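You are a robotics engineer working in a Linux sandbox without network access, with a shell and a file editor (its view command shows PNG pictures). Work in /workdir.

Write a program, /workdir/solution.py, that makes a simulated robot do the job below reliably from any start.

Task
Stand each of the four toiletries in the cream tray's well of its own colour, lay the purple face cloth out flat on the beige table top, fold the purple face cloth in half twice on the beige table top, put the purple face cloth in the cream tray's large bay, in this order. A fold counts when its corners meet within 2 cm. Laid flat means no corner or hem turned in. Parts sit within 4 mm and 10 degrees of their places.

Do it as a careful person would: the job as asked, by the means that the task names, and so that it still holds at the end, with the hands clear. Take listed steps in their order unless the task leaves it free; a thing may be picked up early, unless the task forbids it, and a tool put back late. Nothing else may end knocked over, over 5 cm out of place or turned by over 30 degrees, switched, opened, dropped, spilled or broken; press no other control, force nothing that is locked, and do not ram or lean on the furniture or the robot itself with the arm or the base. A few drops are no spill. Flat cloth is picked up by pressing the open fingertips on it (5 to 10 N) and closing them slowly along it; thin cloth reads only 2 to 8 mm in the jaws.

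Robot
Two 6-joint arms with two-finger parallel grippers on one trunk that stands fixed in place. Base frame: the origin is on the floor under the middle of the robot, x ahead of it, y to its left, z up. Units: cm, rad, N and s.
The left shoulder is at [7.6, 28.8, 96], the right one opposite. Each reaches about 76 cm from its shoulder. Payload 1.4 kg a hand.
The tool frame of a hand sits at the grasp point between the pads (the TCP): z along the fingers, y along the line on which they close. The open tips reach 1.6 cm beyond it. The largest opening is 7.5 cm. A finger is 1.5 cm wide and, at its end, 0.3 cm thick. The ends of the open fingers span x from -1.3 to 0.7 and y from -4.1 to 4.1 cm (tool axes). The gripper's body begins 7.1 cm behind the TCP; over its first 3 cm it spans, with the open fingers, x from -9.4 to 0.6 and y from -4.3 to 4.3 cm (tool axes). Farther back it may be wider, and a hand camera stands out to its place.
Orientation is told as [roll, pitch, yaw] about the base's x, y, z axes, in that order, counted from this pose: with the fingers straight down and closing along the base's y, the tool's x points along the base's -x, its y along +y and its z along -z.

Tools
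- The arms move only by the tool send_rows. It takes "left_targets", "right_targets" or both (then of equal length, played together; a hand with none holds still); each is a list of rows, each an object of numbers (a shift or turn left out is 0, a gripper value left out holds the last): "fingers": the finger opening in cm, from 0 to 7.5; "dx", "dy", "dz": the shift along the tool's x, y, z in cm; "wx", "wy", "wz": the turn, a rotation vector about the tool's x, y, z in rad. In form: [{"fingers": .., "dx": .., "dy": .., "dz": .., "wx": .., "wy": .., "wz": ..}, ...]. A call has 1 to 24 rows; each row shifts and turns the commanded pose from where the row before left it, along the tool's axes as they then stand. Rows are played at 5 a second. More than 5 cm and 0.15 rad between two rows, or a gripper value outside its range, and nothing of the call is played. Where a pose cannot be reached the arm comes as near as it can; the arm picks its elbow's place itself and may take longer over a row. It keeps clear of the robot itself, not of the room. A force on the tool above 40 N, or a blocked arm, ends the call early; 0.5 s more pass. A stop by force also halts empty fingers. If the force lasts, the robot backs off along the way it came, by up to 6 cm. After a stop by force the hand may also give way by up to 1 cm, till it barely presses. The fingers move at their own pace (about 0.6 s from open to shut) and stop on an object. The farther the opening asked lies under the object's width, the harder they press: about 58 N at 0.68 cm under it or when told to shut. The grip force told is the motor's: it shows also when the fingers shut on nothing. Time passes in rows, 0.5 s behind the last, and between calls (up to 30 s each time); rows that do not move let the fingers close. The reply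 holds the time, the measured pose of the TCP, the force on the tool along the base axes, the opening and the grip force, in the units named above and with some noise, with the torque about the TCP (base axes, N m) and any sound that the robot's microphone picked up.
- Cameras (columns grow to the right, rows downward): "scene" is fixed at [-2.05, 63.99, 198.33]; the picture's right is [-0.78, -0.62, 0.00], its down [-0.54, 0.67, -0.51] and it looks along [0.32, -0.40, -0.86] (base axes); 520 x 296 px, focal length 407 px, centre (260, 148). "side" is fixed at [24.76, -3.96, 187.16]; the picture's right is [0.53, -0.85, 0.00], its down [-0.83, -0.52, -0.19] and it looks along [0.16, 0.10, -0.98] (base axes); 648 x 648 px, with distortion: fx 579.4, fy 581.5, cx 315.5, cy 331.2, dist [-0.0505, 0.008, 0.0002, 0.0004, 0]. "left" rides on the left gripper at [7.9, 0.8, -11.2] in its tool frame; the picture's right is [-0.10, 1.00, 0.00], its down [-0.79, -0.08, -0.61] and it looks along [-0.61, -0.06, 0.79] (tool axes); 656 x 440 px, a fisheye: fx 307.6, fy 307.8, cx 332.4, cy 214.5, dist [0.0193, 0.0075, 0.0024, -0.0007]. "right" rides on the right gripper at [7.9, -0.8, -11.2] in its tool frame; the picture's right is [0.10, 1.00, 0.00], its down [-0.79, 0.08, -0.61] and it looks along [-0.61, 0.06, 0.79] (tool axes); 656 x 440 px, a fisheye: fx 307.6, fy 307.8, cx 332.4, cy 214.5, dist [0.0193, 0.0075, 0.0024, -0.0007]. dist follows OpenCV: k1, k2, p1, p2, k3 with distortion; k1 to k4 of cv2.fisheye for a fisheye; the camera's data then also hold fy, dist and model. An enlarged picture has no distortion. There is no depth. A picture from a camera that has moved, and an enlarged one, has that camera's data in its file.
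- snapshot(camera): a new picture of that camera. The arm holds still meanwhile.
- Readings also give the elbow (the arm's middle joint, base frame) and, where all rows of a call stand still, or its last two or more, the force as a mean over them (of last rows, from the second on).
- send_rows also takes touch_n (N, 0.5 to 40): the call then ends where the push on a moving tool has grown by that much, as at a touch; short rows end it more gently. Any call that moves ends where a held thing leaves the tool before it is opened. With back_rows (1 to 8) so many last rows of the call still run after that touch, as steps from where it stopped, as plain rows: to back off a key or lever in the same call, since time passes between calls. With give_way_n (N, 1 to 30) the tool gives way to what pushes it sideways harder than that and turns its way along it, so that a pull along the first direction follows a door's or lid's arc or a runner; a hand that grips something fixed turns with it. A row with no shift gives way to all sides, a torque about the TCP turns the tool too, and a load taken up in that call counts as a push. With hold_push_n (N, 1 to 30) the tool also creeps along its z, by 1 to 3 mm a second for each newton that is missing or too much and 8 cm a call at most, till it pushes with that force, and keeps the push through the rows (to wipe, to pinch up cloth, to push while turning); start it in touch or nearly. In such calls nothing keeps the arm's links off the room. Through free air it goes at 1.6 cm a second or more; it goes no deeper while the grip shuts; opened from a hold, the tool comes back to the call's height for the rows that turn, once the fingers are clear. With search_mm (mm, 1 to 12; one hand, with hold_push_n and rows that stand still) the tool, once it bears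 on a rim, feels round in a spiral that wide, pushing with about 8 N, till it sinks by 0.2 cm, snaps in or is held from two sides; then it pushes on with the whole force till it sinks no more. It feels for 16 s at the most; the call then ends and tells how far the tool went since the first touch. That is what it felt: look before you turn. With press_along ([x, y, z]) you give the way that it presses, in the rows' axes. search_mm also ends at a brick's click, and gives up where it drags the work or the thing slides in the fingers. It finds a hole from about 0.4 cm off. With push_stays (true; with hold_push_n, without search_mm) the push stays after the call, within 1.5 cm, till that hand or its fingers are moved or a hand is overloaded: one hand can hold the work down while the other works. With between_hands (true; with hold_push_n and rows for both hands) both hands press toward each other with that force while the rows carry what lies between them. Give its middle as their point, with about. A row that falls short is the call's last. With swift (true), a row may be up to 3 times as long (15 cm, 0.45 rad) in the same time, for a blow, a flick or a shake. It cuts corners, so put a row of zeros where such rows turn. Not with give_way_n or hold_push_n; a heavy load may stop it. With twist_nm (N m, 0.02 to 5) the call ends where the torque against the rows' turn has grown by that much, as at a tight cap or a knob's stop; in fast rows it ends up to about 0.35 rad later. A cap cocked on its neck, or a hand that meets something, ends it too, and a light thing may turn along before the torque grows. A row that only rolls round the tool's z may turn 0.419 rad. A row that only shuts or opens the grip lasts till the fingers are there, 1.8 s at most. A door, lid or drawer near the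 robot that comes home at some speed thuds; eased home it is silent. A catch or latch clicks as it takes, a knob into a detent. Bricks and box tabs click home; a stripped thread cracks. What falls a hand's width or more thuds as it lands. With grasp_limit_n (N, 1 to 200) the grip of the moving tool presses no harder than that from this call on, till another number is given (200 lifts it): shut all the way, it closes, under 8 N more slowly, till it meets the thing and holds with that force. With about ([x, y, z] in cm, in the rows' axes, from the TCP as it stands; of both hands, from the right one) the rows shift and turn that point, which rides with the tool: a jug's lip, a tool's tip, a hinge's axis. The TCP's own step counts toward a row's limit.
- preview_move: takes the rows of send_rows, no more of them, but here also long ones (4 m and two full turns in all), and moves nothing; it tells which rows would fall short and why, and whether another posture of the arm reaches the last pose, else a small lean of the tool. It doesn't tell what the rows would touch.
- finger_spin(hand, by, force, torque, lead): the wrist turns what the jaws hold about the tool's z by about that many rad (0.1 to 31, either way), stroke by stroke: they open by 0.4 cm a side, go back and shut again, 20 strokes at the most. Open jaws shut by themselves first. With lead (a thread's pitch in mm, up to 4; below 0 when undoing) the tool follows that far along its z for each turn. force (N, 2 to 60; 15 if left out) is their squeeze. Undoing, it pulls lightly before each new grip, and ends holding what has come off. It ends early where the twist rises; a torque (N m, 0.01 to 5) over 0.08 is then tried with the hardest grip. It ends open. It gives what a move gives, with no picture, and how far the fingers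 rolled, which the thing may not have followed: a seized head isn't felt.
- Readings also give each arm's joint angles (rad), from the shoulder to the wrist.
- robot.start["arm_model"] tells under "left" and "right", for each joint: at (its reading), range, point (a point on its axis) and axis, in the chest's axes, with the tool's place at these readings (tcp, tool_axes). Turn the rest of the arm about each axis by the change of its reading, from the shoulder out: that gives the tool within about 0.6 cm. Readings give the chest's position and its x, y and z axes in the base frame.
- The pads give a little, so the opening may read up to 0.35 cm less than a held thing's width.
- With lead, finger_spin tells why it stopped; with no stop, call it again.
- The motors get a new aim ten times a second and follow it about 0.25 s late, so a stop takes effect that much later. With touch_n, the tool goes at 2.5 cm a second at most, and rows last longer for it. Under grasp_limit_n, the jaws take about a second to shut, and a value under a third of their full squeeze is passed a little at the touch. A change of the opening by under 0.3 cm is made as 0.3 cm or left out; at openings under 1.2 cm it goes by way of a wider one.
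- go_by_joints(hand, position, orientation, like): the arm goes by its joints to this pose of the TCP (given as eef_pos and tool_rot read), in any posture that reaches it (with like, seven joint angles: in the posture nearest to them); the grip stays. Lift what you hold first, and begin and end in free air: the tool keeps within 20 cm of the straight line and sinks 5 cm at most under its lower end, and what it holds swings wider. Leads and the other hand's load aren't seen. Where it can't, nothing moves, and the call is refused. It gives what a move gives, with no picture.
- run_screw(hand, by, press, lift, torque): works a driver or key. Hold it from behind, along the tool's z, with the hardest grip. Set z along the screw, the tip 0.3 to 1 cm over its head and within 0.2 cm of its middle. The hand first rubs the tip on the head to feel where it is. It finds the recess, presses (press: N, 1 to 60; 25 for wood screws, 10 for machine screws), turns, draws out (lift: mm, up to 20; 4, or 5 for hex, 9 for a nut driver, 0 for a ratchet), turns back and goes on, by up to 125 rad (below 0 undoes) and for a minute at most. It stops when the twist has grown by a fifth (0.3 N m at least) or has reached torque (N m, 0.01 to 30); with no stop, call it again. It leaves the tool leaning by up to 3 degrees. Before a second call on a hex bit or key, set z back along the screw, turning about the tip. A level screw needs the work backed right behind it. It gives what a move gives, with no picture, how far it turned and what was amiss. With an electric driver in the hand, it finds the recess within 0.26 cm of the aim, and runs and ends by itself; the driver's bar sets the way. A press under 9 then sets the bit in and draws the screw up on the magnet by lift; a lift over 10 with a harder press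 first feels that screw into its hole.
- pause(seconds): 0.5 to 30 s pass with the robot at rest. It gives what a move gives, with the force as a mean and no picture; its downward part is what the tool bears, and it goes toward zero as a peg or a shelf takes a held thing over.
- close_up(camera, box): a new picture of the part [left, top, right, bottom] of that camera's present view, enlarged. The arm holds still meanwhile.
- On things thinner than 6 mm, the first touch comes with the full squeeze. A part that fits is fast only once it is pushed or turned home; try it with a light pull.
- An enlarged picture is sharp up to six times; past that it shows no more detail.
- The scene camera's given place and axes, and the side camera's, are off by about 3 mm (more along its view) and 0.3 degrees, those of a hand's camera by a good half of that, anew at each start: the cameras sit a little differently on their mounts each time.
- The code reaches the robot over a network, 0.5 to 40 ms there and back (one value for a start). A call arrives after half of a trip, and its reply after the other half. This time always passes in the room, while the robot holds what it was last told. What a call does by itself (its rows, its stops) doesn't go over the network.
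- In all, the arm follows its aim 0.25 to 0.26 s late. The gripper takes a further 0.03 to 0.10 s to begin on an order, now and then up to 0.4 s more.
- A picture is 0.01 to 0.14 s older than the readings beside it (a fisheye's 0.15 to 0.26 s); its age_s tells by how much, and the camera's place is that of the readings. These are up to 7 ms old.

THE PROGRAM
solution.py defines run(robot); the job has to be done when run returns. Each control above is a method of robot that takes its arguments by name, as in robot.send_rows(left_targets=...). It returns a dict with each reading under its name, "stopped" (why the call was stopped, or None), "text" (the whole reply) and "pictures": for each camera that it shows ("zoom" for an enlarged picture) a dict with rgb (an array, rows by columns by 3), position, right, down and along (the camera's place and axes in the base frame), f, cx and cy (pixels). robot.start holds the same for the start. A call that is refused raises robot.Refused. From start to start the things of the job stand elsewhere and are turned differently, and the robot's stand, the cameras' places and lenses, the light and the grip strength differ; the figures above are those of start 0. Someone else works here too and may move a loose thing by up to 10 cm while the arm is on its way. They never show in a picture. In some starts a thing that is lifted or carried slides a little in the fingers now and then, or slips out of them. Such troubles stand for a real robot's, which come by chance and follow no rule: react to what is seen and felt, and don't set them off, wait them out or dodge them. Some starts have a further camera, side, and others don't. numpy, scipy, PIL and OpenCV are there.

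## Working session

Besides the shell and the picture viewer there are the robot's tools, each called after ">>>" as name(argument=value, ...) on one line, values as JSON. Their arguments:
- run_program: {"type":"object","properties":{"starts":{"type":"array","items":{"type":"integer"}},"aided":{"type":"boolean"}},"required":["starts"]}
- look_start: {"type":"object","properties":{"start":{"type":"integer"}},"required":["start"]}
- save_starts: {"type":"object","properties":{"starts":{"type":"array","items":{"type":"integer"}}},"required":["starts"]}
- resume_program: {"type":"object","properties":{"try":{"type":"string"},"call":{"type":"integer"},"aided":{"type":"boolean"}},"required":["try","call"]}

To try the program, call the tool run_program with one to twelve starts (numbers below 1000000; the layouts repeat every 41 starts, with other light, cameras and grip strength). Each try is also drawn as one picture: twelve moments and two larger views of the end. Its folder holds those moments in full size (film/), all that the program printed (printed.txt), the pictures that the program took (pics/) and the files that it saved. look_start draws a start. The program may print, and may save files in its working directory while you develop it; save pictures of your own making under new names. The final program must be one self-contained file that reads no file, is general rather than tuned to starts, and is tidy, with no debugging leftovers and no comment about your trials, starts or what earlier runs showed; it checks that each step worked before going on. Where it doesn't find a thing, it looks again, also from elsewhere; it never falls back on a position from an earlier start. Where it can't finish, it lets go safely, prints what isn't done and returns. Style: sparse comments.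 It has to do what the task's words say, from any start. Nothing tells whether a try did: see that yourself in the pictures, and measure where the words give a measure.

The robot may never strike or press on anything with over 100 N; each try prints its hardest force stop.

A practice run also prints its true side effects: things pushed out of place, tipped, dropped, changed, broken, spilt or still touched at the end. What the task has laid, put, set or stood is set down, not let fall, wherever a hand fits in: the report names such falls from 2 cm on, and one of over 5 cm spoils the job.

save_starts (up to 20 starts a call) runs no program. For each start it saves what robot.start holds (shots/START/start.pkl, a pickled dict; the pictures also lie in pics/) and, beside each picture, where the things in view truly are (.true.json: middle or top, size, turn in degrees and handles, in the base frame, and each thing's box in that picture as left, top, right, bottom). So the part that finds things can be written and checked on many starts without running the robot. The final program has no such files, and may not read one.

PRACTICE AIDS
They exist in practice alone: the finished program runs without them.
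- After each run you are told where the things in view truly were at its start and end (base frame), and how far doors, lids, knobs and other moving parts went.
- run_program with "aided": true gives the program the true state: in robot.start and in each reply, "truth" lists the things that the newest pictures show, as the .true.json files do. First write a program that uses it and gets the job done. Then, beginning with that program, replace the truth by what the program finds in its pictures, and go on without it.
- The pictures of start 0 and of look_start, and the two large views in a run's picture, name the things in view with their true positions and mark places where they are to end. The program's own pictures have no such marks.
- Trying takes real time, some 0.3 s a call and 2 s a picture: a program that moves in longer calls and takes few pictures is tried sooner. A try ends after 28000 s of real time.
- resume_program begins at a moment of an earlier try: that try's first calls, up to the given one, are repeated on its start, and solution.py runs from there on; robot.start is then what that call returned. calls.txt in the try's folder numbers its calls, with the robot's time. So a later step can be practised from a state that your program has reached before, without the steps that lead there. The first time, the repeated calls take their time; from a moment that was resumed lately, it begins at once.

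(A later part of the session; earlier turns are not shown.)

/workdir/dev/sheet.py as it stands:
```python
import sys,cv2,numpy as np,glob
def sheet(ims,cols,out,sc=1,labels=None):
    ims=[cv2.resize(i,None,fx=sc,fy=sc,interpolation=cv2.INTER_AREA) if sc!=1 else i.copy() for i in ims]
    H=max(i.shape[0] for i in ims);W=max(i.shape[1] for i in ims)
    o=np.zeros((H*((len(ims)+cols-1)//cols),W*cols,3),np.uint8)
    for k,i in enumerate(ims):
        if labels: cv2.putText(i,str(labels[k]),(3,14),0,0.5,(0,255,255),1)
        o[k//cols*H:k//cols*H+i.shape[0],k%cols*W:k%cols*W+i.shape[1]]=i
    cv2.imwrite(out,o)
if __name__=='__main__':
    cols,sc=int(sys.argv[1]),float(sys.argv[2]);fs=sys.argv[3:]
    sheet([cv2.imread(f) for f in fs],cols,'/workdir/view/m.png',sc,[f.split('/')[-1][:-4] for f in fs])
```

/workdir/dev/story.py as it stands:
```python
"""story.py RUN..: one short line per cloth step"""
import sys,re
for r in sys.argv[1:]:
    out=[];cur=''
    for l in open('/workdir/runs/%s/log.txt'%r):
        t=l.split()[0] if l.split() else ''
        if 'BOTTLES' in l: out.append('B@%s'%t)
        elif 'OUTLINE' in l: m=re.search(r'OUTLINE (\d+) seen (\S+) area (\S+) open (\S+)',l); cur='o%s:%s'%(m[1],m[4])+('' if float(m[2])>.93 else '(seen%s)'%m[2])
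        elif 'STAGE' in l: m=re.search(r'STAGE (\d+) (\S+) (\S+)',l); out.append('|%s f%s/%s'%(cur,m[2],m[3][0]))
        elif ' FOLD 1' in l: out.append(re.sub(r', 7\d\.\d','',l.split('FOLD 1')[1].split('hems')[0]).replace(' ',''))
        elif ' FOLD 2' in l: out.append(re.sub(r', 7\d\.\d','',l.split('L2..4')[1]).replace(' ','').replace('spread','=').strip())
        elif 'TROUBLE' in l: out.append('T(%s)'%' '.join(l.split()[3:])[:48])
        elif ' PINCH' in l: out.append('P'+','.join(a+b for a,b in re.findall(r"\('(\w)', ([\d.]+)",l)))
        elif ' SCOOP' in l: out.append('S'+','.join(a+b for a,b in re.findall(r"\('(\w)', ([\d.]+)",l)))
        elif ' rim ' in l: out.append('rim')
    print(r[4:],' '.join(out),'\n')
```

>>> run_program(starts=[252,256,257,258,274,275,277,279,280,282], aided=true)

```text
start 252: the program ran to its end; ended at 250 s after 126 calls; force stops 0; side effects: none; picture: runs/071_start252/film.png
truly, at the start (base frame, cm): cream shower kit tray middle [43.0, 37.5, 75.7], turned -79.0 degrees; shower gel bottle middle [40.8, -32.5, 79.8], turned -90.0 degrees; shampoo bottle middle [40.9, -24.5, 79.3], turned -90.0 degrees; hand cream jar middle [32.9, -24.4, 76.9], turned -90.0 degrees; deodorant stick middle [32.8, -32.4, 78.1], turned -90.0 degrees; purple face cloth middle [61.6, -26.5, 75.9], its own corners [[61.2, -25.7, 74.2], [68.8, -16.4, 74.3], [60.4, -35.8, 74.3], [46.8, -27.6, 74.4]], 36% lying open; beige table top top [59.5, 18.0, 74.0], turned -90.0 degrees; cream tray's large bay top [42.2, 41.7, 74.4], turned -79.0 degrees; red toiletry tray middle [36.9, -28.5, 74.6], turned -90.0 degrees; glass cleaner trigger middle [39.4, -58.6, 108.2], turned to -0.0 degrees (shut 0.0, open 20.0); glass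 cleaner spray middle [42.8, -59.0, 99.0], turned -6.0 degrees; sanitiser spray middle [55.8, -58.1, 99.0], turned -5.0 degrees
truly, at the end (base frame, cm): cream shower kit tray middle [43.0, 37.5, 75.7], turned -79.0 degrees; shower gel bottle middle [40.8, -32.5, 79.8], turned -90.0 degrees; shampoo bottle middle [40.9, -24.5, 79.3], turned -90.0 degrees; hand cream jar middle [32.9, -24.4, 76.9], turned -90.0 degrees; deodorant stick middle [32.8, -32.4, 78.1], turned -90.0 degrees; purple face cloth middle [50.1, -0.8, 75.5], its own corners [[55.1, -7.7, 76.0], [35.7, 7.0, 75.6], [45.9, -3.5, 74.3], [62.7, -6.0, 74.3]], 42% lying open; beige table top top [59.5, 18.0, 74.0], turned -90.0 degrees; cream tray's large bay top [42.2, 41.7, 74.4], turned -79.0 degrees; red toiletry tray middle [36.9, -28.5, 74.6], turned -90.0 degrees; leaflet middle [74.4, 28.7, 87.3], turned -87.0 degrees
truly, parts that move: glass cleaner trigger turns from 0 (shut) to 20 (open) degrees: -0 at the start, -0 to -0 on the way, -0 at the end; sanitiser trigger turns from 0 (shut) to 20 (open) degrees: -0 at the start, -0 to -0 on the way, -0 at the end; bathroom cleaner trigger turns from 0 (shut) to 20 (open) degrees: -0 at the start, -0 to -0 on the way, -0 at the end; descaler trigger turns from 0 (shut) to 20 (open) degrees: -0 at the start, -0 to -0 on the way, -0 at the end; floor cleaner trigger turns from 0 (shut) to 20 (open) degrees: -0 at the start, -0 to -0 on the way, -0 at the end; degreaser trigger turns from 0 (shut) to 20 (open) degrees: -0 at the start, -0 to -0 on the way, -0 at the end
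249.9 126 1096 343

start 256: the program ran to its end; ended at 247 s after 133 calls; force stops 0; side effects: none; picture: runs/071_start256/film.png
truly, at the start (base frame, cm): cream shower kit tray middle [42.9, 34.6, 75.7], turned -81.0 degrees; shower gel bottle middle [38.7, -31.9, 79.8], turned -73.0 degrees; shampoo bottle middle [36.4, -24.3, 79.3], turned -73.0 degrees; hand cream jar middle [28.7, -26.6, 76.9], turned -73.0 degrees; deodorant stick middle [31.0, -34.3, 78.1], turned -73.0 degrees; purple face cloth middle [59.4, -23.6, 75.9], its own corners [[60.0, -22.0, 74.3], [72.5, -20.6, 74.3], [53.2, -33.4, 74.3], [46.2, -14.2, 74.4]], 40% lying open; beige table top top [59.5, 18.0, 74.0], turned -90.0 degrees; cream tray's large bay top [42.3, 38.9, 74.4], turned -81.0 degrees; red toiletry tray middle [33.7, -29.3, 74.6], turned -73.0 degrees
truly, at the end (base frame, cm): cream shower kit tray middle [42.9, 34.6, 75.7], turned -81.0 degrees; shower gel bottle middle [38.7, -31.9, 79.8], turned -73.0 degrees; shampoo bottle middle [36.4, -24.3, 79.3], turned -73.0 degrees; hand cream jar middle [28.7, -26.6, 76.9], turned -73.0 degrees; deodorant stick middle [31.0, -34.3, 78.1], turned -73.0 degrees; purple face cloth middle [35.4, -3.2, 75.5], its own corners [[31.3, -4.0, 74.8], [44.5, -9.5, 74.3], [30.9, -0.6, 74.3], [33.4, 13.7, 74.3]], 42% lying open; beige table top top [59.5, 18.0, 74.0], turned -90.0 degrees; cream tray's large bay top [42.3, 38.9, 74.4], turned -81.0 degrees; glass cleaner trigger middle [39.4, -58.6, 108.2], turned to -0.0 degrees (shut 0.0, open 20.0); glass cleaner spray middle [42.8, -59.0, 99.0], turned -6.0 degrees; red toiletry tray middle [33.7, -29.3, 74.6], turned -73.0 degrees; descaler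 spray middle [43.4, -68.5, 99.0], turned 13.0 degrees; sanitiser trigger middle [52.4, -57.8, 108.2], turned to -0.0 degrees (shut 0.0, open 20.0); sanitiser spray middle [55.8, -58.1, 99.0], turned -5.0 degrees; leaflet middle [75.3, 24.0, 87.3], turned -98.0 degrees; toilet gel bottle middle [44.7, -78.9, 97.4], turned 15.0 degrees
truly, parts that move: sanitiser trigger turns from 0 (shut) to 20 (open) degrees: -0 at the start, -0 to -0 on the way, -0 at the end; glass cleaner trigger turns from 0 (shut) to 20 (open) degrees: -0 at the start, -0 to -0 on the way, -0 at the end; descaler trigger turns from 0 (shut) to 20 (open) degrees: -0 at the start, -0 to -0 on the way, -0 at the end; degreaser trigger turns from 0 (shut) to 20 (open) degrees: -0 at the start, -0 to -0 on the way, -0 at the end; bathroom cleaner trigger turns from 0 (shut) to 20 (open) degrees: -0 at the start, -0 to -0 on the way, -0 at the end
247.4 133 992 384

start 257: the program ran to its end; ended at 243 s after 127 calls; force stops 0; side effects: none; picture: runs/071_start257/film.png
truly, at the start (base frame, cm): cream shower kit tray middle [48.0, 39.6, 75.7], turned 6.0 degrees; shower gel bottle middle [39.3, -31.5, 79.8], turned -101.0 degrees; shampoo bottle middle [40.9, -23.6, 79.3], turned -101.0 degrees; hand cream jar middle [33.1, -22.1, 76.9], turned -101.0 degrees; deodorant stick middle [31.5, -29.9, 78.1], turned -101.0 degrees; purple face cloth middle [64.1, -28.3, 75.8], its own corners [[64.4, -27.1, 74.2], [75.4, -22.6, 74.3], [61.1, -39.6, 73.5], [48.7, -23.3, 74.4]], 38% lying open; beige table top top [64.5, 23.0, 74.0], turned -90.0 degrees; cream tray's large bay top [43.7, 39.2, 74.4], turned 6.0 degrees; glass cleaner spray middle [47.8, -54.0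, 99.0], turned -6.0 degrees; glass cleaner trigger middle [44.4, -53.6, 108.2], turned to -0.0 degrees (shut 0.0, open 20.0); descaler spray middle [48.4, -63.5, 99.0], turned 13.0 degrees; descaler trigger middle [45.1, -64.2, 108.2], turned to -0.0 degrees (shut 0.0, open 20.0); red toiletry tray middle [36.2, -26.8, 74.6], turned -101.0 degrees; sanitiser trigger middle [57.4, -52.8, 108.2], turned to -0.0 degrees (shut 0.0, open 20.0); sanitiser spray middle [60.8, -53.1, 99.0], turned -5.0 degrees; toilet gel bottle middle [49.7, -73.9, 97.4], turned 15.0 degrees
truly, at the end (base frame, cm): cream shower kit tray middle [45.1, 46.9, 75.7], turned 5.0 degrees; shower gel bottle middle [39.3, -31.5, 79.8], turned -101.0 degrees; shampoo bottle middle [40.9, -23.6, 79.3], turned -101.0 degrees; hand cream jar middle [33.1, -22.1, 76.9], turned -101.0 degrees; deodorant stick middle [31.5, -29.9, 78.1], turned -101.0 degrees; purple face cloth middle [39.4, 0.7, 74.6], its own corners [[29.6, 17.7, 74.6], [57.4, 7.4, 74.3], [43.4, -18.8, 74.3], [39.4, -4.9, 74.3]], 78% lying open; beige table top top [64.5, 23.0, 74.0], turned -90.0 degrees; cream tray's large bay top [40.8, 46.5, 74.4], turned 5.0 degrees; red toiletry tray middle [36.2, -26.8, 74.6], turned -101.0 degrees
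truly, parts that move: glass cleaner trigger turns from 0 (shut) to 20 (open) degrees: -0 at the start, -0 to -0 on the way, -0 at the end; descaler trigger turns from 0 (shut) to 20 (open) degrees: -0 at the start, -0 to -0 on the way, -0 at the end; sanitiser trigger turns from 0 (shut) to 20 (open) degrees: -0 at the start, -0 to -0 on the way, -0 at the end; bathroom cleaner trigger turns from 0 (shut) to 20 (open) degrees: -0 at the start, -0 to -0 on the way, -0 at the end
243.1 127 931 363

start 258: the program ran to its end; ended at 324 s after 167 calls; force stops 1, the hardest at 40 N; side effects: none; picture: runs/071_start258/film.png
truly, at the start (base frame, cm): cream shower kit tray middle [37.9, 51.9, 75.7], turned 9.0 degrees; shower gel bottle middle [34.0, -19.5, 79.8], turned -94.0 degrees; shampoo bottle middle [34.5, -11.5, 79.3], turned -94.0 degrees; hand cream jar middle [26.5, -11.0, 76.9], turned -94.0 degrees; deodorant stick middle [26.0, -19.0, 78.1], turned -94.0 degrees; purple face cloth middle [56.8, -11.8, 75.7], its own corners [[56.4, -10.2, 74.3], [66.5, -3.2, 74.3], [50.0, -18.2, 74.3], [41.3, -11.9, 74.5]], 39% lying open; beige table top top [54.5, 33.0, 74.0], turned -90.0 degrees; cream tray's large bay top [33.6, 51.2, 74.4], turned 9.0 degrees; red toiletry tray middle [30.2, -15.3, 74.6], turned -94.0 degrees; leaflet middle [72.2, 35.8, 87.3], turned -82.0 degrees; glass cleaner spray middle [37.8, -44.0, 99.0], turned -6.0 degrees; glass cleaner trigger middle [34.4, -43.6, 108.2], turned to -0.0 degrees (shut 0.0, open 20.0)
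truly, at the end (base frame, cm): cream shower kit tray middle [37.9, 51.9, 75.7], turned 9.0 degrees; shower gel bottle middle [34.0, -19.5, 79.8], turned -94.0 degrees; shampoo bottle middle [34.5, -11.5, 79.3], turned -94.0 degrees; hand cream jar middle [26.5, -11.0, 76.9], turned -94.0 degrees; deodorant stick middle [26.0, -19.0, 78.1], turned -94.0 degrees; purple face cloth middle [44.2, 0.7, 75.8], its own corners [[39.5, -4.1, 74.8], [35.8, -4.6, 74.3], [36.3, -3.0, 74.8], [35.9, -2.6, 75.0]], 25% lying open; beige table top top [54.5, 33.0, 74.0], turned -90.0 degrees; cream tray's large bay top [33.6, 51.2, 74.4], turned 9.0 degrees; red toiletry tray middle [30.2, -15.3, 74.6], turned -94.0 degrees; glass cleaner trigger middle [34.4, -43.6, 108.2], turned to -0.0 degrees (shut 0.0, open 20.0); glass cleaner spray middle [37.8, -44.0, 99.0], turned -6.0 degrees; sanitiser trigger middle [47.4, -42.8, 108.2], turned to -0.0 degrees (shut 0.0, open 20.0); sanitiser spray middle [50.8, -43.1, 99.0], turned -5.0 degrees; descaler spray middle [38.5, -53.5, 99.0], turned 13.0 degrees; bathroom cleaner trigger middle [60.4, -41.7, 108.2], turned to -0.0 degrees (shut 0.0, open 20.0); bathroom cleaner spray middle [63.7, -42.2, 99.0], turned -8.0 degrees
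truly, parts that move: glass cleaner trigger turns from 0 (shut) to 20 (open) degrees: -0 at the start, -0 to -0 on the way, -0 at the end; sanitiser trigger turns from 0 (shut) to 20 (open) degrees: -0 at the start, -0 to -0 on the way, -0 at the end; bathroom cleaner trigger turns from 0 (shut) to 20 (open) degrees: -0 at the start, -0 to -0 on the way, -0 at the end; degreaser trigger turns from 0 (shut) to 20 (open) degrees: -0 at the start, -0 to -0 on the way, -0 at the end; descaler trigger turns from 0 (shut) to 20 (open) degrees: -0 at the start, -0 to -0 on the way, -0 at the end
323.6 167 1258 428

start 274: the program ran to its end; ended at 252 s after 140 calls; force stops 0; side effects: none; picture: runs/071_start274/film.png
truly, at the start (base frame, cm): cream shower kit tray middle [46.8, 28.7, 75.7], turned -80.0 degrees; shower gel bottle middle [41.1, -41.6, 79.8], turned -87.0 degrees; shampoo bottle middle [40.7, -33.6, 79.3], turned -87.0 degrees; hand cream jar middle [32.7, -34.0, 76.9], turned -87.0 degrees; deodorant stick middle [33.1, -42.0, 78.1], turned -87.0 degrees; purple face cloth middle [67.5, -27.9, 75.9], its own corners [[68.3, -27.4, 74.2], [79.7, -24.4, 74.3], [61.7, -36.2, 74.3], [54.3, -20.8, 74.4]], 34% lying open; beige table top top [64.5, 13.0, 74.0], turned -90.0 degrees; cream tray's large bay top [46.0, 32.9, 74.4], turned -80.0 degrees; red toiletry tray middle [36.9, -37.8, 74.6], turned -87.0 degrees
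truly, at the end (base frame, cm): cream shower kit tray middle [46.8, 28.7, 75.7], turned -80.0 degrees; shower gel bottle middle [41.1, -41.6, 79.8], turned -87.0 degrees; shampoo bottle middle [40.7, -33.6, 79.3], turned -87.0 degrees; hand cream jar middle [32.7, -34.0, 76.9], turned -87.0 degrees; deodorant stick middle [33.1, -42.0, 78.1], turned -87.0 degrees; purple face cloth middle [50.2, -8.5, 74.6], its own corners [[45.7, -24.7, 74.3], [44.9, -23.1, 74.9], [43.8, 6.6, 74.5], [41.0, 4.6, 74.4]], 52% lying open; beige table top top [64.5, 13.0, 74.0], turned -90.0 degrees; cream tray's large bay top [46.0, 32.9, 74.4], turned -80.0 degrees; red toiletry tray middle [36.9, -37.8, 74.6], turned -87.0 degrees; leaflet middle [79.5, 27.1, 87.3], turned -93.0 degrees; sanitiser spray middle [60.8, -63.1, 99.0], turned -5.0 degrees
truly, parts that move: glass cleaner trigger turns from 0 (shut) to 20 (open) degrees: -0 at the start, -0 to -0 on the way, -0 at the end; sanitiser trigger turns from 0 (shut) to 20 (open) degrees: -0 at the start, -0 to -0 on the way, -0 at the end; degreaser trigger turns from 0 (shut) to 20 (open) degrees: -0 at the start, -0 to -0 on the way, -0 at the end; bathroom cleaner trigger turns from 0 (shut) to 20 (open) degrees: -0 at the start, -0 to -0 on the way, -0 at the end
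251.6 140 1012 386

start 275: the program ran to its end; ended at 241 s after 127 calls; force stops 0; side effects: none; picture: runs/071_start275/film.png
truly, at the start (base frame, cm): cream shower kit tray middle [36.1, 52.0, 75.7], turned -80.0 degrees; shower gel bottle middle [30.1, -16.9, 79.8], turned -92.0 degrees; shampoo bottle middle [30.4, -8.9, 79.3], turned -92.0 degrees; hand cream jar middle [22.4, -8.7, 76.9], turned -92.0 degrees; deodorant stick middle [22.1, -16.6, 78.1], turned -92.0 degrees; purple face cloth middle [55.7, -5.7, 76.0], its own corners [[55.8, -4.8, 74.3], [66.9, -1.1, 74.3], [49.0, -18.3, 74.3], [42.4, 0.3, 74.4]], 35% lying open; beige table top top [54.5, 33.0, 74.0], turned -90.0 degrees; cream tray's large bay top [35.3, 56.2, 74.4], turned -80.0 degrees; red toiletry tray middle [26.2, -12.8, 74.6], turned -92.0 degrees; glass cleaner spray middle [37.8, -44.0, 99.0], turned -6.0 degrees; leaflet middle [71.3, 33.0, 87.3], turned -85.0 degrees; glass cleaner trigger middle [34.4, -43.6, 108.2], turned to -0.0 degrees (shut 0.0, open 20.0)
truly, at the end (base frame, cm): cream shower kit tray middle [36.1, 52.0, 75.7], turned -80.0 degrees; shower gel bottle middle [30.1, -16.9, 79.8], turned -92.0 degrees; shampoo bottle middle [30.4, -8.9, 79.3], turned -92.0 degrees; hand cream jar middle [22.4, -8.7, 76.9], turned -92.0 degrees; deodorant stick middle [22.1, -16.6, 78.1], turned -92.0 degrees; purple face cloth middle [38.0, 11.5, 75.8], its own corners [[41.8, 15.6, 74.3], [32.9, 1.8, 74.3], [30.9, 16.8, 75.5], [27.7, 6.6, 74.3]], 29% lying open; beige table top top [54.5, 33.0, 74.0], turned -90.0 degrees; cream tray's large bay top [35.3, 56.2, 74.4], turned -80.0 degrees; red toiletry tray middle [26.2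, -12.8, 74.6], turned -92.0 degrees; leaflet middle [71.3, 33.0, 87.3], turned -85.0 degrees
truly, parts that move: glass cleaner trigger turns from 0 (shut) to 20 (open) degrees: -0 at the start, -0 to -0 on the way, -0 at the end; sanitiser trigger turns from 0 (shut) to 20 (open) degrees: -0 at the start, -0 to -0 on the way, -0 at the end; degreaser trigger turns from 0 (shut) to 20 (open) degrees: -0 at the start, -0 to -0 on the way, -0 at the end; bathroom cleaner trigger turns from 0 (shut) to 20 (open) degrees: -0 at the start, -0 to -0 on the way, -0 at the end
241.4 127 854 369

start 277: the program ran to its end; ended at 318 s after 167 calls; force stops 3, the hardest at 40 N; side effects: none; picture: runs/071_start277/film.png
truly, at the start (base frame, cm): cream shower kit tray middle [45.7, 47.8, 75.7], turned -4.0 degrees; shower gel bottle middle [44.1, -23.3, 79.8], turned -85.0 degrees; shampoo bottle middle [43.4, -15.3, 79.3], turned -85.0 degrees; hand cream jar middle [35.4, -16.0, 76.9], turned -85.0 degrees; deodorant stick middle [36.2, -24.0, 78.1], turned -85.0 degrees; purple face cloth middle [63.7, -15.5, 76.0], its own corners [[64.1, -15.0, 74.3], [75.5, -12.0, 74.3], [56.8, -24.5, 74.3], [51.2, -6.9, 74.4]], 37% lying open; beige table top top [64.5, 28.0, 74.0], turned -90.0 degrees; cream tray's large bay top [41.4, 48.1, 74.4], turned -4.0 degrees; glass cleaner spray middle [47.8, -49.0, 99.0], turned -6.0 degrees; glass cleaner trigger middle [44.4, -48.6, 108.2], turned to -0.0 degrees (shut 0.0, open 20.0); descaler spray middle [48.5, -58.5, 99.0], turned 13.0 degrees; descaler trigger middle [45.2, -59.2, 108.2], turned to -0.0 degrees (shut 0.0, open 20.0); sanitiser trigger middle [57.4, -47.8, 108.2], turned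 to -0.0 degrees (shut 0.0, open 20.0); toilet gel bottle middle [49.7, -68.9, 97.4], turned 15.0 degrees; sanitiser spray middle [60.8, -48.1, 99.0], turned -5.0 degrees; red toiletry tray middle [39.8, -19.7, 74.6], turned -85.0 degrees
truly, at the end (base frame, cm): cream shower kit tray middle [45.7, 47.8, 75.7], turned -4.0 degrees; shower gel bottle middle [44.1, -23.3, 79.8], turned -85.0 degrees; shampoo bottle middle [43.4, -15.3, 79.3], turned -85.0 degrees; hand cream jar middle [35.4, -16.0, 76.9], turned -85.0 degrees; deodorant stick middle [36.2, -24.0, 78.1], turned -85.0 degrees; purple face cloth middle [43.3, -0.6, 75.7], its own corners [[36.1, -6.1, 75.9], [39.8, -0.9, 75.2], [35.5, -4.5, 74.3], [37.6, -7.9, 74.3]], 27% lying open; beige table top top [64.5, 28.0, 74.0], turned -90.0 degrees; cream tray's large bay top [41.4, 48.1, 74.4], turned -4.0 degrees; red toiletry tray middle [39.8, -19.7, 74.6], turned -85.0 degrees; glass cleaner trigger middle [44.4, -48.6, 108.2], turned to -0.0 degrees (shut 0.0, open 20.0); glass cleaner spray middle [47.8, -49.0, 99.0], turned -6.0 degrees; sanitiser trigger middle [57.4, -47.8, 108.2], turned to -0.0 degrees (shut 0.0, open 20.0)
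truly, parts that move: glass cleaner trigger turns from 0 (shut) to 20 (open) degrees: -0 at the start, -0 to -0 on the way, -0 at the end; descaler trigger turns from 0 (shut) to 20 (open) degrees: -0 at the start, -0 to -0 on the way, -0 at the end; sanitiser trigger turns from 0 (shut) to 20 (open) degrees: -0 at the start, -0 to -0 on the way, -0 at the end; degreaser trigger turns from 0 (shut) to 20 (open) degrees: -0 at the start, -0 to -0 on the way, -0 at the end; bathroom cleaner trigger turns from 0 (shut) to 20 (open) degrees: -0 at the start, -0 to -0 on the way, -0 at the end
317.3 167 1321 465

start 279: the program ran to its end; ended at 311 s after 173 calls; force stops 4, the hardest at 40 N; side effects: none; picture: runs/071_start279/film.png
truly, at the start (base frame, cm): cream shower kit tray middle [41.9, 42.3, 75.7], turned 73.0 degrees; shower gel bottle middle [34.7, -25.3, 79.8], turned -96.0 degrees; shampoo bottle middle [35.6, -17.3, 79.3], turned -96.0 degrees; hand cream jar middle [27.6, -16.5, 76.9], turned -96.0 degrees; deodorant stick middle [26.8, -24.5, 78.1], turned -96.0 degrees; purple face cloth middle [62.0, -15.3, 76.1], its own corners [[62.0, -15.1, 74.2], [73.0, -12.3, 74.3], [56.4, -25.1, 74.3], [49.7, -7.8, 74.4]], 33% lying open; beige table top top [59.5, 28.0, 74.0], turned -90.0 degrees; cream tray's large bay top [40.6, 38.2, 74.4], turned 73.0 degrees; red toiletry tray middle [31.2, -20.9, 74.6], turned -96.0 degrees
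truly, at the end (base frame, cm): cream shower kit tray middle [41.9, 42.3, 75.7], turned 73.0 degrees; shower gel bottle middle [34.8, -25.3, 79.8], turned -96.0 degrees; shampoo bottle middle [31.8, -22.8, 76.1], turned -35.0 degrees; hand cream jar middle [27.6, -16.5, 76.9], turned -96.0 degrees; deodorant stick middle [26.8, -24.5, 78.1], turned -96.0 degrees; purple face cloth middle [43.5, -6.6, 75.7], its own corners [[42.3, -16.5, 75.9], [36.1, -13.1, 74.4], [43.9, -15.4, 74.3], [45.6, -15.7, 75.3]], 28% lying open; beige table top top [59.5, 28.0, 74.0], turned -90.0 degrees; cream tray's large bay top [40.6, 38.2, 74.4], turned 73.0 degrees; glass cleaner trigger middle [39.4, -48.6, 108.2], turned to -0.0 degrees (shut 0.0, open 20.0); glass cleaner spray middle [42.8, -49.0, 99.0], turned -6.0 degrees; red toiletry tray middle [31.2, -20.9, 74.6], turned -96.0 degrees; sanitiser trigger middle [52.4, -47.8, 108.2], turned to -0.0 degrees (shut 0.0, open 20.0); sanitiser spray middle [55.8, -48.1, 99.0], turned -5.0 degrees; descaler spray middle [43.5, -58.5, 99.0], turned 13.0 degrees; degreaser trigger middle [53.0, -57.6, 108.2], turned to -0.0 degrees (shut 0.0, open 20.0); bathroom cleaner trigger middle [65.4, -46.7, 108.2], turned to -0.0 degrees (shut 0.0, open 20.0)
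truly, parts that move: sanitiser trigger turns from 0 (shut) to 20 (open) degrees: -0 at the start, -0 to -0 on the way, -0 at the end; glass cleaner trigger turns from 0 (shut) to 20 (open) degrees: -0 at the start, -0 to -0 on the way, -0 at the end; descaler trigger turns from 0 (shut) to 20 (open) degrees: -0 at the start, -0 to -0 on the way, -0 at the end; degreaser trigger turns from 0 (shut) to 20 (open) degrees: -0 at the start, -0 to -0 on the way, -0 at the end; bathroom cleaner trigger turns from 0 (shut) to 20 (open) degrees: -0 at the start, -0 to -0 on the way, -0 at the end
310.5 173 1197 417

start 280: the program ran to its end; ended at 259 s after 131 calls; force stops 0; side effects: none; picture: runs/071_start280/film.png
truly, at the start (base frame, cm): cream shower kit tray middle [35.6, 52.6, 75.7], turned -101.0 degrees; shower gel bottle middle [33.5, -17.8, 79.8], turned -97.0 degrees; shampoo bottle middle [34.4, -9.8, 79.3], turned -97.0 degrees; hand cream jar middle [26.5, -8.9, 76.9], turned -97.0 degrees; deodorant stick middle [25.5, -16.8, 78.1], turned -97.0 degrees; purple face cloth middle [63.5, -13.7, 75.9], its own corners [[63.9, -13.5, 74.3], [71.0, -3.7, 74.3], [65.4, -26.5, 74.3], [48.8, -15.8, 74.4]], 37% lying open; beige table top top [54.5, 33.0, 74.0], turned -90.0 degrees; cream tray's large bay top [36.4, 56.8, 74.4], turned -101.0 degrees; red toiletry tray middle [30.0, -13.3, 74.6], turned -97.0 degrees; glass cleaner spray middle [37.8, -44.0, 99.0], turned -6.0 degrees; leaflet middle [71.8, 29.4, 87.3], turned -88.0 degrees
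truly, at the end (base frame, cm): cream shower kit tray middle [35.6, 52.6, 75.7], turned -101.0 degrees; shower gel bottle middle [33.5, -17.8, 79.8], turned -97.0 degrees; shampoo bottle middle [34.4, -9.8, 79.3], turned -97.0 degrees; hand cream jar middle [26.5, -8.9, 76.9], turned -97.0 degrees; deodorant stick middle [25.5, -16.8, 78.1], turned -97.0 degrees; purple face cloth middle [37.0, 13.6, 75.9], its own corners [[38.6, 9.8, 74.3], [31.6, 14.8, 74.3], [32.9, 11.5, 76.9], [31.0, 5.0, 77.5]], 26% lying open; beige table top top [54.5, 33.0, 74.0], turned -90.0 degrees; cream tray's large bay top [36.4, 56.8, 74.4], turned -101.0 degrees; red toiletry tray middle [30.0, -13.3, 74.6], turned -97.0 degrees; leaflet middle [71.8, 29.4, 87.3], turned -88.0 degrees
truly, parts that move: sanitiser trigger turns from 0 (shut) to 20 (open) degrees: -0 at the start, -0 to -0 on the way, -0 at the end; bathroom cleaner trigger turns from 0 (shut) to 20 (open) degrees: -0 at the start, -0 to -0 on the way, -0 at the end; glass cleaner trigger turns from 0 (shut) to 20 (open) degrees: -0 at the start, -0 to -0 on the way, -0 at the end; degreaser trigger turns from 0 (shut) to 20 (open) degrees: -0 at the start, -0 to -0 on the way, -0 at the end; descaler trigger turns from 0 (shut) to 20 (open) degrees: -0 at the start, -0 to -0 on the way, -0 at the end
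259.3 131 696 364

start 282: the program ran to its end; ended at 312 s after 169 calls; force stops 6, the hardest at 40 N; side effects: none; picture: runs/071_start282/film.png
truly, at the start (base frame, cm): cream shower kit tray middle [47.5, 30.4, 75.7], turned -80.0 degrees; shower gel bottle middle [39.9, -38.0, 79.8], turned -88.0 degrees; shampoo bottle middle [39.6, -30.0, 79.3], turned -88.0 degrees; hand cream jar middle [31.6, -30.3, 76.9], turned -88.0 degrees; deodorant stick middle [31.9, -38.3, 78.1], turned -88.0 degrees; purple face cloth middle [64.8, -29.3, 76.0], its own corners [[65.9, -29.3, 74.2], [76.8, -26.3, 74.4], [60.2, -38.4, 74.3], [51.2, -22.5, 74.5]], 33% lying open; beige table top top [64.5, 13.0, 74.0], turned -90.0 degrees; cream tray's large bay top [46.8, 34.6, 74.4], turned -80.0 degrees; red toiletry tray middle [35.7, -34.2, 74.6], turned -88.0 degrees; glass cleaner spray middle [47.8, -64.0, 99.0], turned -6.0 degrees; sanitiser spray middle [60.8, -63.1, 99.0], turned -5.0 degrees
truly, at the end (base frame, cm): cream shower kit tray middle [47.5, 30.4, 75.7], turned -80.0 degrees; shower gel bottle middle [39.9, -38.0, 79.8], turned -88.0 degrees; shampoo bottle middle [39.6, -30.0, 79.3], turned -88.0 degrees; hand cream jar middle [31.6, -30.3, 76.9], turned -88.0 degrees; deodorant stick middle [31.9, -38.3, 78.1], turned -88.0 degrees; purple face cloth middle [43.9, 0.0, 75.6], its own corners [[37.8, 6.2, 74.5], [41.9, 7.5, 77.9], [41.0, 8.4, 74.7], [39.0, 8.1, 74.3]], 26% lying open; beige table top top [64.5, 13.0, 74.0], turned -90.0 degrees; cream tray's large bay top [46.8, 34.6, 74.4], turned -80.0 degrees; red toiletry tray middle [35.7, -34.2, 74.6], turned -88.0 degrees
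truly, parts that move: glass cleaner trigger turns from 0 (shut) to 20 (open) degrees: -0 at the start, -0 to -0 on the way, -0 at the end; sanitiser trigger turns from 0 (shut) to 20 (open) degrees: -0 at the start, -0 to -0 on the way, -0 at the end; descaler trigger turns from 0 (shut) to 20 (open) degrees: -0 at the start, -0 to -0 on the way, -0 at the end; degreaser trigger turns from 0 (shut) to 20 (open) degrees: -0 at the start, -0 to -0 on the way, -0 at the end; bathroom cleaner trigger turns from 0 (shut) to 20 (open) degrees: -0 at the start, -0 to -0 on the way, -0 at the end
312.1 169 1135 442
```

```bash
cd /workdir && python3 dev/story.py $(ls runs | grep -E "^071") | cut -c1-800; for r in runs/071_*; do echo $r; grep -E " even | STACK" $r/log.txt | cut -c1-150; done
```

```text
start252 |o1:0.36 f0/N Pr0.39 T(the cloth has left the fingers) |o3:0.36 f0/N Pr0.38 |o5:0.54 f0/N Pl0.69,r0.53 |o8:0.99 f0/0 Pl0.55,r0.43 |o9:0.53 f1/1 [[-1.2,-1.2],[-0.4,-1.2]] Pl0.0,r0.46 Pl0.03 Pl0.65 Pl0.0 Pl0.0 Pl0.12 Pl0.0 Pl0.2 T(the cloth has left the fingers) |o13:0.33 f0/N Pr0.0 Pr0.0 Pr0.0 Pr0.43 

start256 |o1:0.4 f0/N Pl0.25,r0.28 |o4:1.0 f0/0 Pl0.64,r0.41 |o5:0.52 f1/1 [[-0.3,1.0],[-0.3,0.6]] Pl0.0,r0.51 Pl0.09 Pl0.48 |o8:0.88 f0/N Pl0.25,r0.28 |o11:0.89 f0/N Pl0.53,r0.62 |o14:0.94 f0/N Pl0.23,r0.62 |o17:0.94 f0/N Pl0.0 Pl0.64 

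start257 |o1:0.38 f0/N Pr0.18 |o3:0.59 f0/N Pl0.36,r0.34 |o6:0.99 f0/0 Pl0.57,r0.42 |o7:0.53 f1/1 [[-1.1,-1.2],[-0.3,-1.0]] Pr0.68 Pr0.42 |o10:0.47 f0/1 Pl0.44,r0.57 T(the cloth has left the fingers) |o13:0.26 f0/N Pl0.39 |o15:0.25 f0/N Pl0.6 |o17:0.34 f0/N Pl0.83,r0.47 

start258 |o1:0.39 f0/N Pl0.31 |o3:0.47 f0/N Pl0.42,r0.22 |o6:0.98 f0/0 Pl0.4,r0.4 |o7:0.51 f1/1 [[-0.5,-1.7],[1.0,-1.7]] Sl0.68 Sl0.66 Sl1.3 Sl1.21 Sl0.86 Sl1.01 Sl1.14 

start274 |o1:0.34 f0/N Pr0.0 Pr0.41 |o4:0.59 f0/N Pl0.52,r0.35 |o7:1.0 f0/0 Pl0.7,r0.58 |o8:0.51 f1/1 [[-0.8,1.5],[-1.1,1.9]] Pl0.72 Pl0.0 Pl0.0 Pl0.64 Pl0.0 Pl0.06 Pl0.0 Pl0.0 Pl0.84 |o12:0.52 f0/N Pl0.32,r0.41 |o15:0.52 f0/N Pl0.23,r0.78 

start275 |o1:0.35 f0/N Pl0.27 |o3:0.54 f0/N Pl0.59,r0.55 |o6:0.98 f0/0 Pl0.35,r0.59 |o7:0.51 f1/1 [[-1.5,-1.1],[0.2,-0.8]] Pl0.0,r0.43 Pl0.27 |o10:0.88 f0/N Pl0.43,r0.31 |o13:0.88 f0/N Pl0.39,r0.35 T(the cloth has left the fingers) |o16:0.88 f0/N Pl0.66,r0.59 T(the cloth has left the fingers) |o19:0.89 f0/N Pr0.39 

start277 |o1:0.37 f0/N Pl0.3 |o3:0.69 f0/N Pl0.39,r0.57 |o6:0.99 f0/0 Pl0.78,r0.63 |o7:0.5 f1/1 [[-2.6,-0.5],[-3.4,-0.4]] Pl0.0,r0.45 Pl0.0 Pl0.48 |o10:0.97 f0/0 Pl0.72,r0.72 |o11:0.52 f1/1 [[-0.9,-1.8],[-0.1,-2.1]] Sl0.63 Sl0.84 Sl1.02 Sl1.08 Sl1.14 

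start279 |o1:0.33 f0/N Pl0.25,r0.57 |o4:0.99 f0/0 Pl0.76,r0.46 |o5:0.52 f1/1 [[-0.5,-1.8],[0.4,-2.1]] Sl0.69 Sl0.9 Sl0.85 Sl0.76 Sl0.85 Sl1.33 Sl0.78 Sl0.78 

start280 |o1:0.37 f0/N Pr0.63 |o3:0.56 f0/N Pl0.34,r0.36 T(the cloth has left the fingers) |o6:0.59 f0/N Pl0.65 T(the cloth has left the fingers) |o8:0.62 f0/N Pl0.25 |o10:0.57 f0/N Pl0.4 |o12:0.33 f0/N Pl0.4 |o14:0.32 f0/N Pl0.4 |o16:0.33 f0/N T(the cloth has shifted) T(stopped on the way: stopped in row 10 (left hand) |o18:0.33 f0/N Pr0.4 

start282 |o1:0.33 f0/N Pr0.49 |o3:0.55 f0/N Pl0.36,r0.36 |o6:1.0 f0/0 Pl0.69,r0.66 |o7:0.48 f1/1 [[-5.7,0.6],[-3.9,0.8]] Pl0.49,r0.49 |o10:0.91 f0/N Pl0.46,r0.46 |o13:1.0 f0/N T(the cloth has shifted) |o15:1.0 f0/0 Pl0.89,r0.59 |o16:0.52 f1/1 [[-0.3,0.2],[2.4,0.3]] Sr0.46 Sl2.21 T(the fingers did not get all layers) Sl0.49 Sl1.12 

runs/071_start252
131.6 even 67 15.69 1.24 0
runs/071_start256
 79.8 even 48 15.4 0.66 0
runs/071_start257
100.5 even 55 15.66 1.21 0
runs/071_start258
102.8 even 58 15.08 1.39 0
144.0 STACK H2 area 0.28 L1 [32.7, 0.0, 74.3] L2..4 [[0.9, 1.8, 74.9], [-0.1, 0.0, 75.7], [0.3, 0.5, 76.2]] spread 2.1
174.4 STACK H1 area 0.24 L1 [37.1, 0.3, 75.0] L2..4 [[0.0, 1.6, 75.3], [0.0, 0.3, 76.5], [0.2, 0.8, 77.0]] spread 1.6
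203.8 STACK P1 area 0.24 L1 [38.1, -1.3, 74.3] L2..4 [[-0.6, 1.0, 74.7], [-0.9, -0.6, 75.3], [-1.2, -0.3, 76.6]] spread 1.6
233.5 STACK H3 area 0.26 L1 [37.0, -3.7, 74.3] L2..4 [[-0.8, 1.3, 74.6], [-0.8, -0.6, 75.4], [-0.8, -0.5, 76.4]] spread 1.9
263.4 STACK H2 area 0.25 L1 [38.9, -2.9, 74.3] L2..4 [[-2.7, 1.0, 74.3], [-2.5, -0.1, 75.0], [-2.7, -0.1, 76.2]] spread 2.9
294.6 STACK H1 area 0.26 L1 [38.1, -3.5, 74.3] L2..4 [[-2.6, 1.3, 74.3], [-2.5, -0.3, 74.8], [-2.6, -0.5, 75.4]] spread 2.9
323.6 STACK None area 0.26 L1 [39.5, -4.1, 74.8] L2..4 [[-3.7, 0.5, 74.3], [-3.2, -1.1, 74.8], [-3.6, -1.5, 75.0]] spread 3.9
runs/071_start274
117.1 even 63 15.51 1.53 0
runs/071_start275
108.9 even 57 15.66 0.88 0
runs/071_start277
104.3 even 56 14.5 0.37 0
175.2 even 90 15.1 1.95 1
206.9 STACK H1 area 0.28 L1 [34.0, -5.8, 74.3] L2..4 [[-0.2, 2.0, 74.4], [1.6, 2.7, 74.9], [1.1, 2.4, 76.2]] spread 3.1
237.1 STACK P1 area 0.24 L1 [38.8, -4.8, 74.6] L2..4 [[1.4, 1.8, 75.2], [-0.7, 3.2, 76.7], [-2.0, 2.4, 77.4]] spread 3.5
261.6 STACK H3 area 0.26 L1 [38.0, -0.8, 74.2] L2..4 [[-4.3, 3.7, 74.3], [-1.9, 4.8, 74.3], [-3.0, 6.3, 76.3]] spread 7.0
291.2 STACK H2 area 0.27 L1 [38.1, -0.8, 75.3] L2..4 [[-3.9, 3.8, 74.3], [-1.3, 7.5, 74.3], [-3.1, 5.7, 76.0]] spread 7.6
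317.3 STACK None area 0.27 L1 [39.8, -0.9, 75.2] L2..4 [[-4.3, 3.6, 74.3], [-2.2, 7.0, 74.3], [-3.7, 5.2, 75.9]] spread 7.3
runs/071_start279
 85.6 even 49 15.21 1.72 0
116.9 STACK P1 area 0.27 L1 [33.8, -7.5, 74.3] L2..4 [[0.2, 2.0, 74.8], [0.7, 2.3, 75.1], [0.1, 1.5, 76.1]] spread 2.4
140.7 STACK H1 area 0.27 L1 [33.3, -8.2, 74.3] L2..4 [[0.8, 3.1, 75.2], [3.0, 3.5, 74.9], [1.8, 2.8, 76.1]] spread 4.6
170.3 STACK H2 area 0.26 L1 [38.2, -8.4, 74.3] L2..4 [[1.4, 3.0, 74.9], [2.4, 3.4, 75.2], [0.3, 3.0, 75.6]] spread 4.2
196.6 STACK H3 area 0.23 L1 [40.3, -8.8, 75.0] L2..4 [[1.8, 2.9, 76.5], [2.7, 3.2, 76.9], [-0.4, 3.2, 76.4]] spread 4.2
225.0 STACK P1 area 0.27 L1 [41.1, -9.6, 74.4] L2..4 [[1.9, 3.0, 74.3], [2.0, 3.4, 75.3], [-0.6, 3.6, 75.0]] spread 3.9
249.7 STACK H1 area 0.28 L1 [41.5, -12.5, 74.3] L2..4 [[0.7, 2.3, 74.3], [0.7, 2.5, 74.8], [-2.2, 2.0, 75.5]] spread 3.0
276.3 STACK H2 area 0.26 L1 [43.1, -13.3, 75.0] L2..4 [[0.3, 2.9, 74.9], [0.8, 2.9, 75.5], [-1.7, 2.8, 75.7]] spread 3.3
310.5 STACK None area 0.3 L1 [36.1, -13.1, 74.4] L2..4 [[7.8, 2.3, 74.3], [9.5, 2.6, 75.3], [6.2, 3.4, 75.9]] spread 9.8
runs/071_start280
runs/071_start282
105.2 even 56 14.01 0.48 0
204.3 even 106 15.31 0.43 1
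228.7 STACK H3 area 0.29 L1 [33.9, 7.3, 74.3] L2..4 [[-0.3, 0.3, 74.8], [2.2, 0.2, 75.8], [-0.5, -1.7, 75.7]] spread 3.3
251.3 STACK H2 area 0.29 L1 [35.0, 7.0, 74.3] L2..4 [[-0.2, 0.4, 74.8], [2.2, 0.4, 75.8], [-0.5, -1.6, 75.7]] spread 3.4
283.6 STACK H1 area 0.24 L1 [38.3, 7.3, 74.8] L2..4 [[0.5, 0.5, 75.5], [3.2, 0.0, 77.9], [-1.6, -1.7, 76.7]] spread 5.1
312.1 STACK None area 0.27 L1 [39.0, 8.1, 74.3] L2..4 [[2.0, 0.3, 74.7], [2.9, -0.6, 77.9], [-1.2, -1.9, 74.5]] spread 4.3
```

```bash
cd /workdir && python3 dev/sheet.py 7 0.62 runs/071_start256/c{05,08,11,14,17}_o.png runs/071_start257/c{07,10}_o.png runs/071_start275/c{07,10,13,16,19}_o.png runs/071_start274/c{08,12}_o.png runs/071_start280/c{01,03,06,08,10,12,14}_o.png; for s in 256 275; do grep -E "PINCH|stretch|TROUBLE" runs/071_start$s/log.txt | cut -c1-190 | tail -n +5; echo; done;  grep -E "PINCH|stretch|TROUBLE" runs/071_start280/log.txt | cut -c1-190
```

```text
 38.2 stretch 27 22.77 22.59 False
 39.1 stretch 28 24.77 24.21 False
 40.1 stretch 29 26.77 25.1 False
 65.3  PINCH [('l', 0.64, [-0.2, 0.2, 74.0], [-0.0, -0.0, 8.0], -81, 0), ('r', 0.41, [-0.0, -0.2, 74.2], [-1.0, 0.0, 11.0], -261, 0)]
 92.2  PINCH [('l', 0.0, [0.3, -0.1, 74.8], [1.0, -1.0, 1.0], -3, 0), ('r', 0.51, [0.0, 0.4, 74.8], [-0.0, 0.0, 2.0], -1, 0)]
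100.2  PINCH [('l', 0.09, [0.5, -0.0, 74.8], [1.0, -0.0, 1.0], -3, 0)]
108.5  PINCH [('l', 0.48, [0.7, -0.3, 74.7], [-1.0, 0.0, 3.0], -3, 0)]
114.1 stretch 62 23.81 23.5 False
115.0 stretch 63 25.81 24.03 False
134.1  PINCH [('l', 0.25, [-0.2, -0.5, 74.3], [0.0, -1.0, 8.0], -21, 10), ('r', 0.28, [-0.2, 0.7, 74.4], [-1.0, -0.0, 8.0], 18, 5)]
139.6 stretch 77 26.99 27.08 True
140.5 stretch 78 28.99 27.74 True
141.4 stretch 79 30.99 28.12 True
164.7  PINCH [('l', 0.53, [-0.4, -0.7, 73.9], [-0.0, -1.0, 13.0], -32, 0), ('r', 0.62, [0.1, 0.6, 74.2], [-1.0, -0.0, 14.0], 30, 0)]
170.2 stretch 93 26.71 25.9 False
171.1 stretch 94 28.71 26.89 False
194.1  PINCH [('l', 0.23, [0.3, -0.5, 74.3], [1.0, -1.0, 7.0], -19, 20), ('r', 0.62, [0.1, 0.6, 74.5], [-1.0, -0.0, 7.0], 19, 15)]
199.6 stretch 108 26.42 26.56 True
200.5 stretch 109 28.42 27.27 True
201.5 stretch 110 30.42 27.76 True
223.0  PINCH [('l', 0.0, [0.1, -0.0, 74.0], [1.0, -1.0, 12.0], -40, 0)]
236.7  PINCH [('l', 0.64, [0.2, -0.8, 73.9], [-0.0, 0.0, 13.0], 9, 0)]

 93.4  PINCH [('l', 0.35, [0.1, -0.2, 74.1], [-0.0, 1.0, 13.0], 77, 0), ('r', 0.59, [0.0, 0.3, 74.3], [-1.0, -0.0, 8.0], 77, 15)]
121.2  PINCH [('l', 0.0, [-0.0, 0.0, 74.8], [-1.0, 0.0, 2.0], -2, 0), ('r', 0.43, [0.2, 0.4, 74.9], [1.0, 1.0, 2.0], 4, 0)]
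125.5  PINCH [('l', 0.27, [0.5, -0.2, 74.7], [1.0, -0.0, 2.0], -2, 0)]
130.8 stretch 68 23.84 23.42 False
131.7 stretch 69 25.84 23.82 False
152.0  PINCH [('l', 0.43, [-0.1, -0.4, 74.4], [0.0, -1.0, 9.0], -4, 0), ('r', 0.31, [0.8, 0.8, 75.0], [1.0, 1.0, 4.0], 82, 35)]
158.4 stretch 83 23.43 20.65 False
181.6  PINCH [('l', 0.39, [-0.0, 0.0, 74.0], [-0.0, -1.0, 24.0], -36, 0), ('r', 0.35, [-0.2, 0.3, 74.3], [1.0, 1.0, 11.0], 55, 0)]
183.4 TROUBLE 96 the cloth has left the fingers 
202.6  PINCH [('l', 0.66, [-0.2, -0.0, 74.1], [1.0, -2.0, 22.0], -37, 5), ('r', 0.59, [0.1, 0.3, 74.2], [-1.0, -1.0, 12.0], 54, 0)]
203.8 TROUBLE 109 the cloth has left the fingers 
232.2  PINCH [('r', 0.39, [-0.0, 0.0, 74.2], [2.0, 2.0, 12.0], 54, 0)]

 35.5  PINCH [('r', 0.63, [0.2, -0.2, 74.3], [2.0, 0.0, 8.0], 17, 5)]
 58.6  PINCH [('l', 0.34, [0.2, 0.4, 74.3], [-0.0, 0.0, 11.0], -40, 0), ('r', 0.36, [0.1, 0.3, 74.7], [-2.0, -1.0, 4.0], 33, 35)]
 60.3 TROUBLE 35 the cloth has left the fingers 
 84.5  PINCH [('l', 0.65, [0.1, 0.1, 74.3], [-0.0, 1.0, 12.0], -41, 0)]
 86.2 TROUBLE 48 the cloth has left the fingers 
114.1  PINCH [('l', 0.25, [0.2, 0.3, 74.3], [1.0, -1.0, 13.0], -43, 0)]
144.3  PINCH [('l', 0.4, [0.2, -0.9, 74.8], [1.0, -1.0, 14.0], 2, 0)]
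175.0  PINCH [('l', 0.4, [0.0, 0.2, 74.2], [0.0, 0.0, 14.0], -35, 0)]
203.1  PINCH [('l', 0.4, [-0.1, -0.9, 74.3], [-1.0, -1.0, 15.0], -10, 0)]
220.7 TROUBLE 115 the cloth has shifted 
224.5 TROUBLE 116 stopped on the way: stopped in row 10 (left hand): the arm was blocked; the commanded pose is now the measured one 
250.0  PINCH [('r', 0.4, [0.2, -0.3, 74.8], [1.0, 1.0, 9.0], 53, 0)]
```

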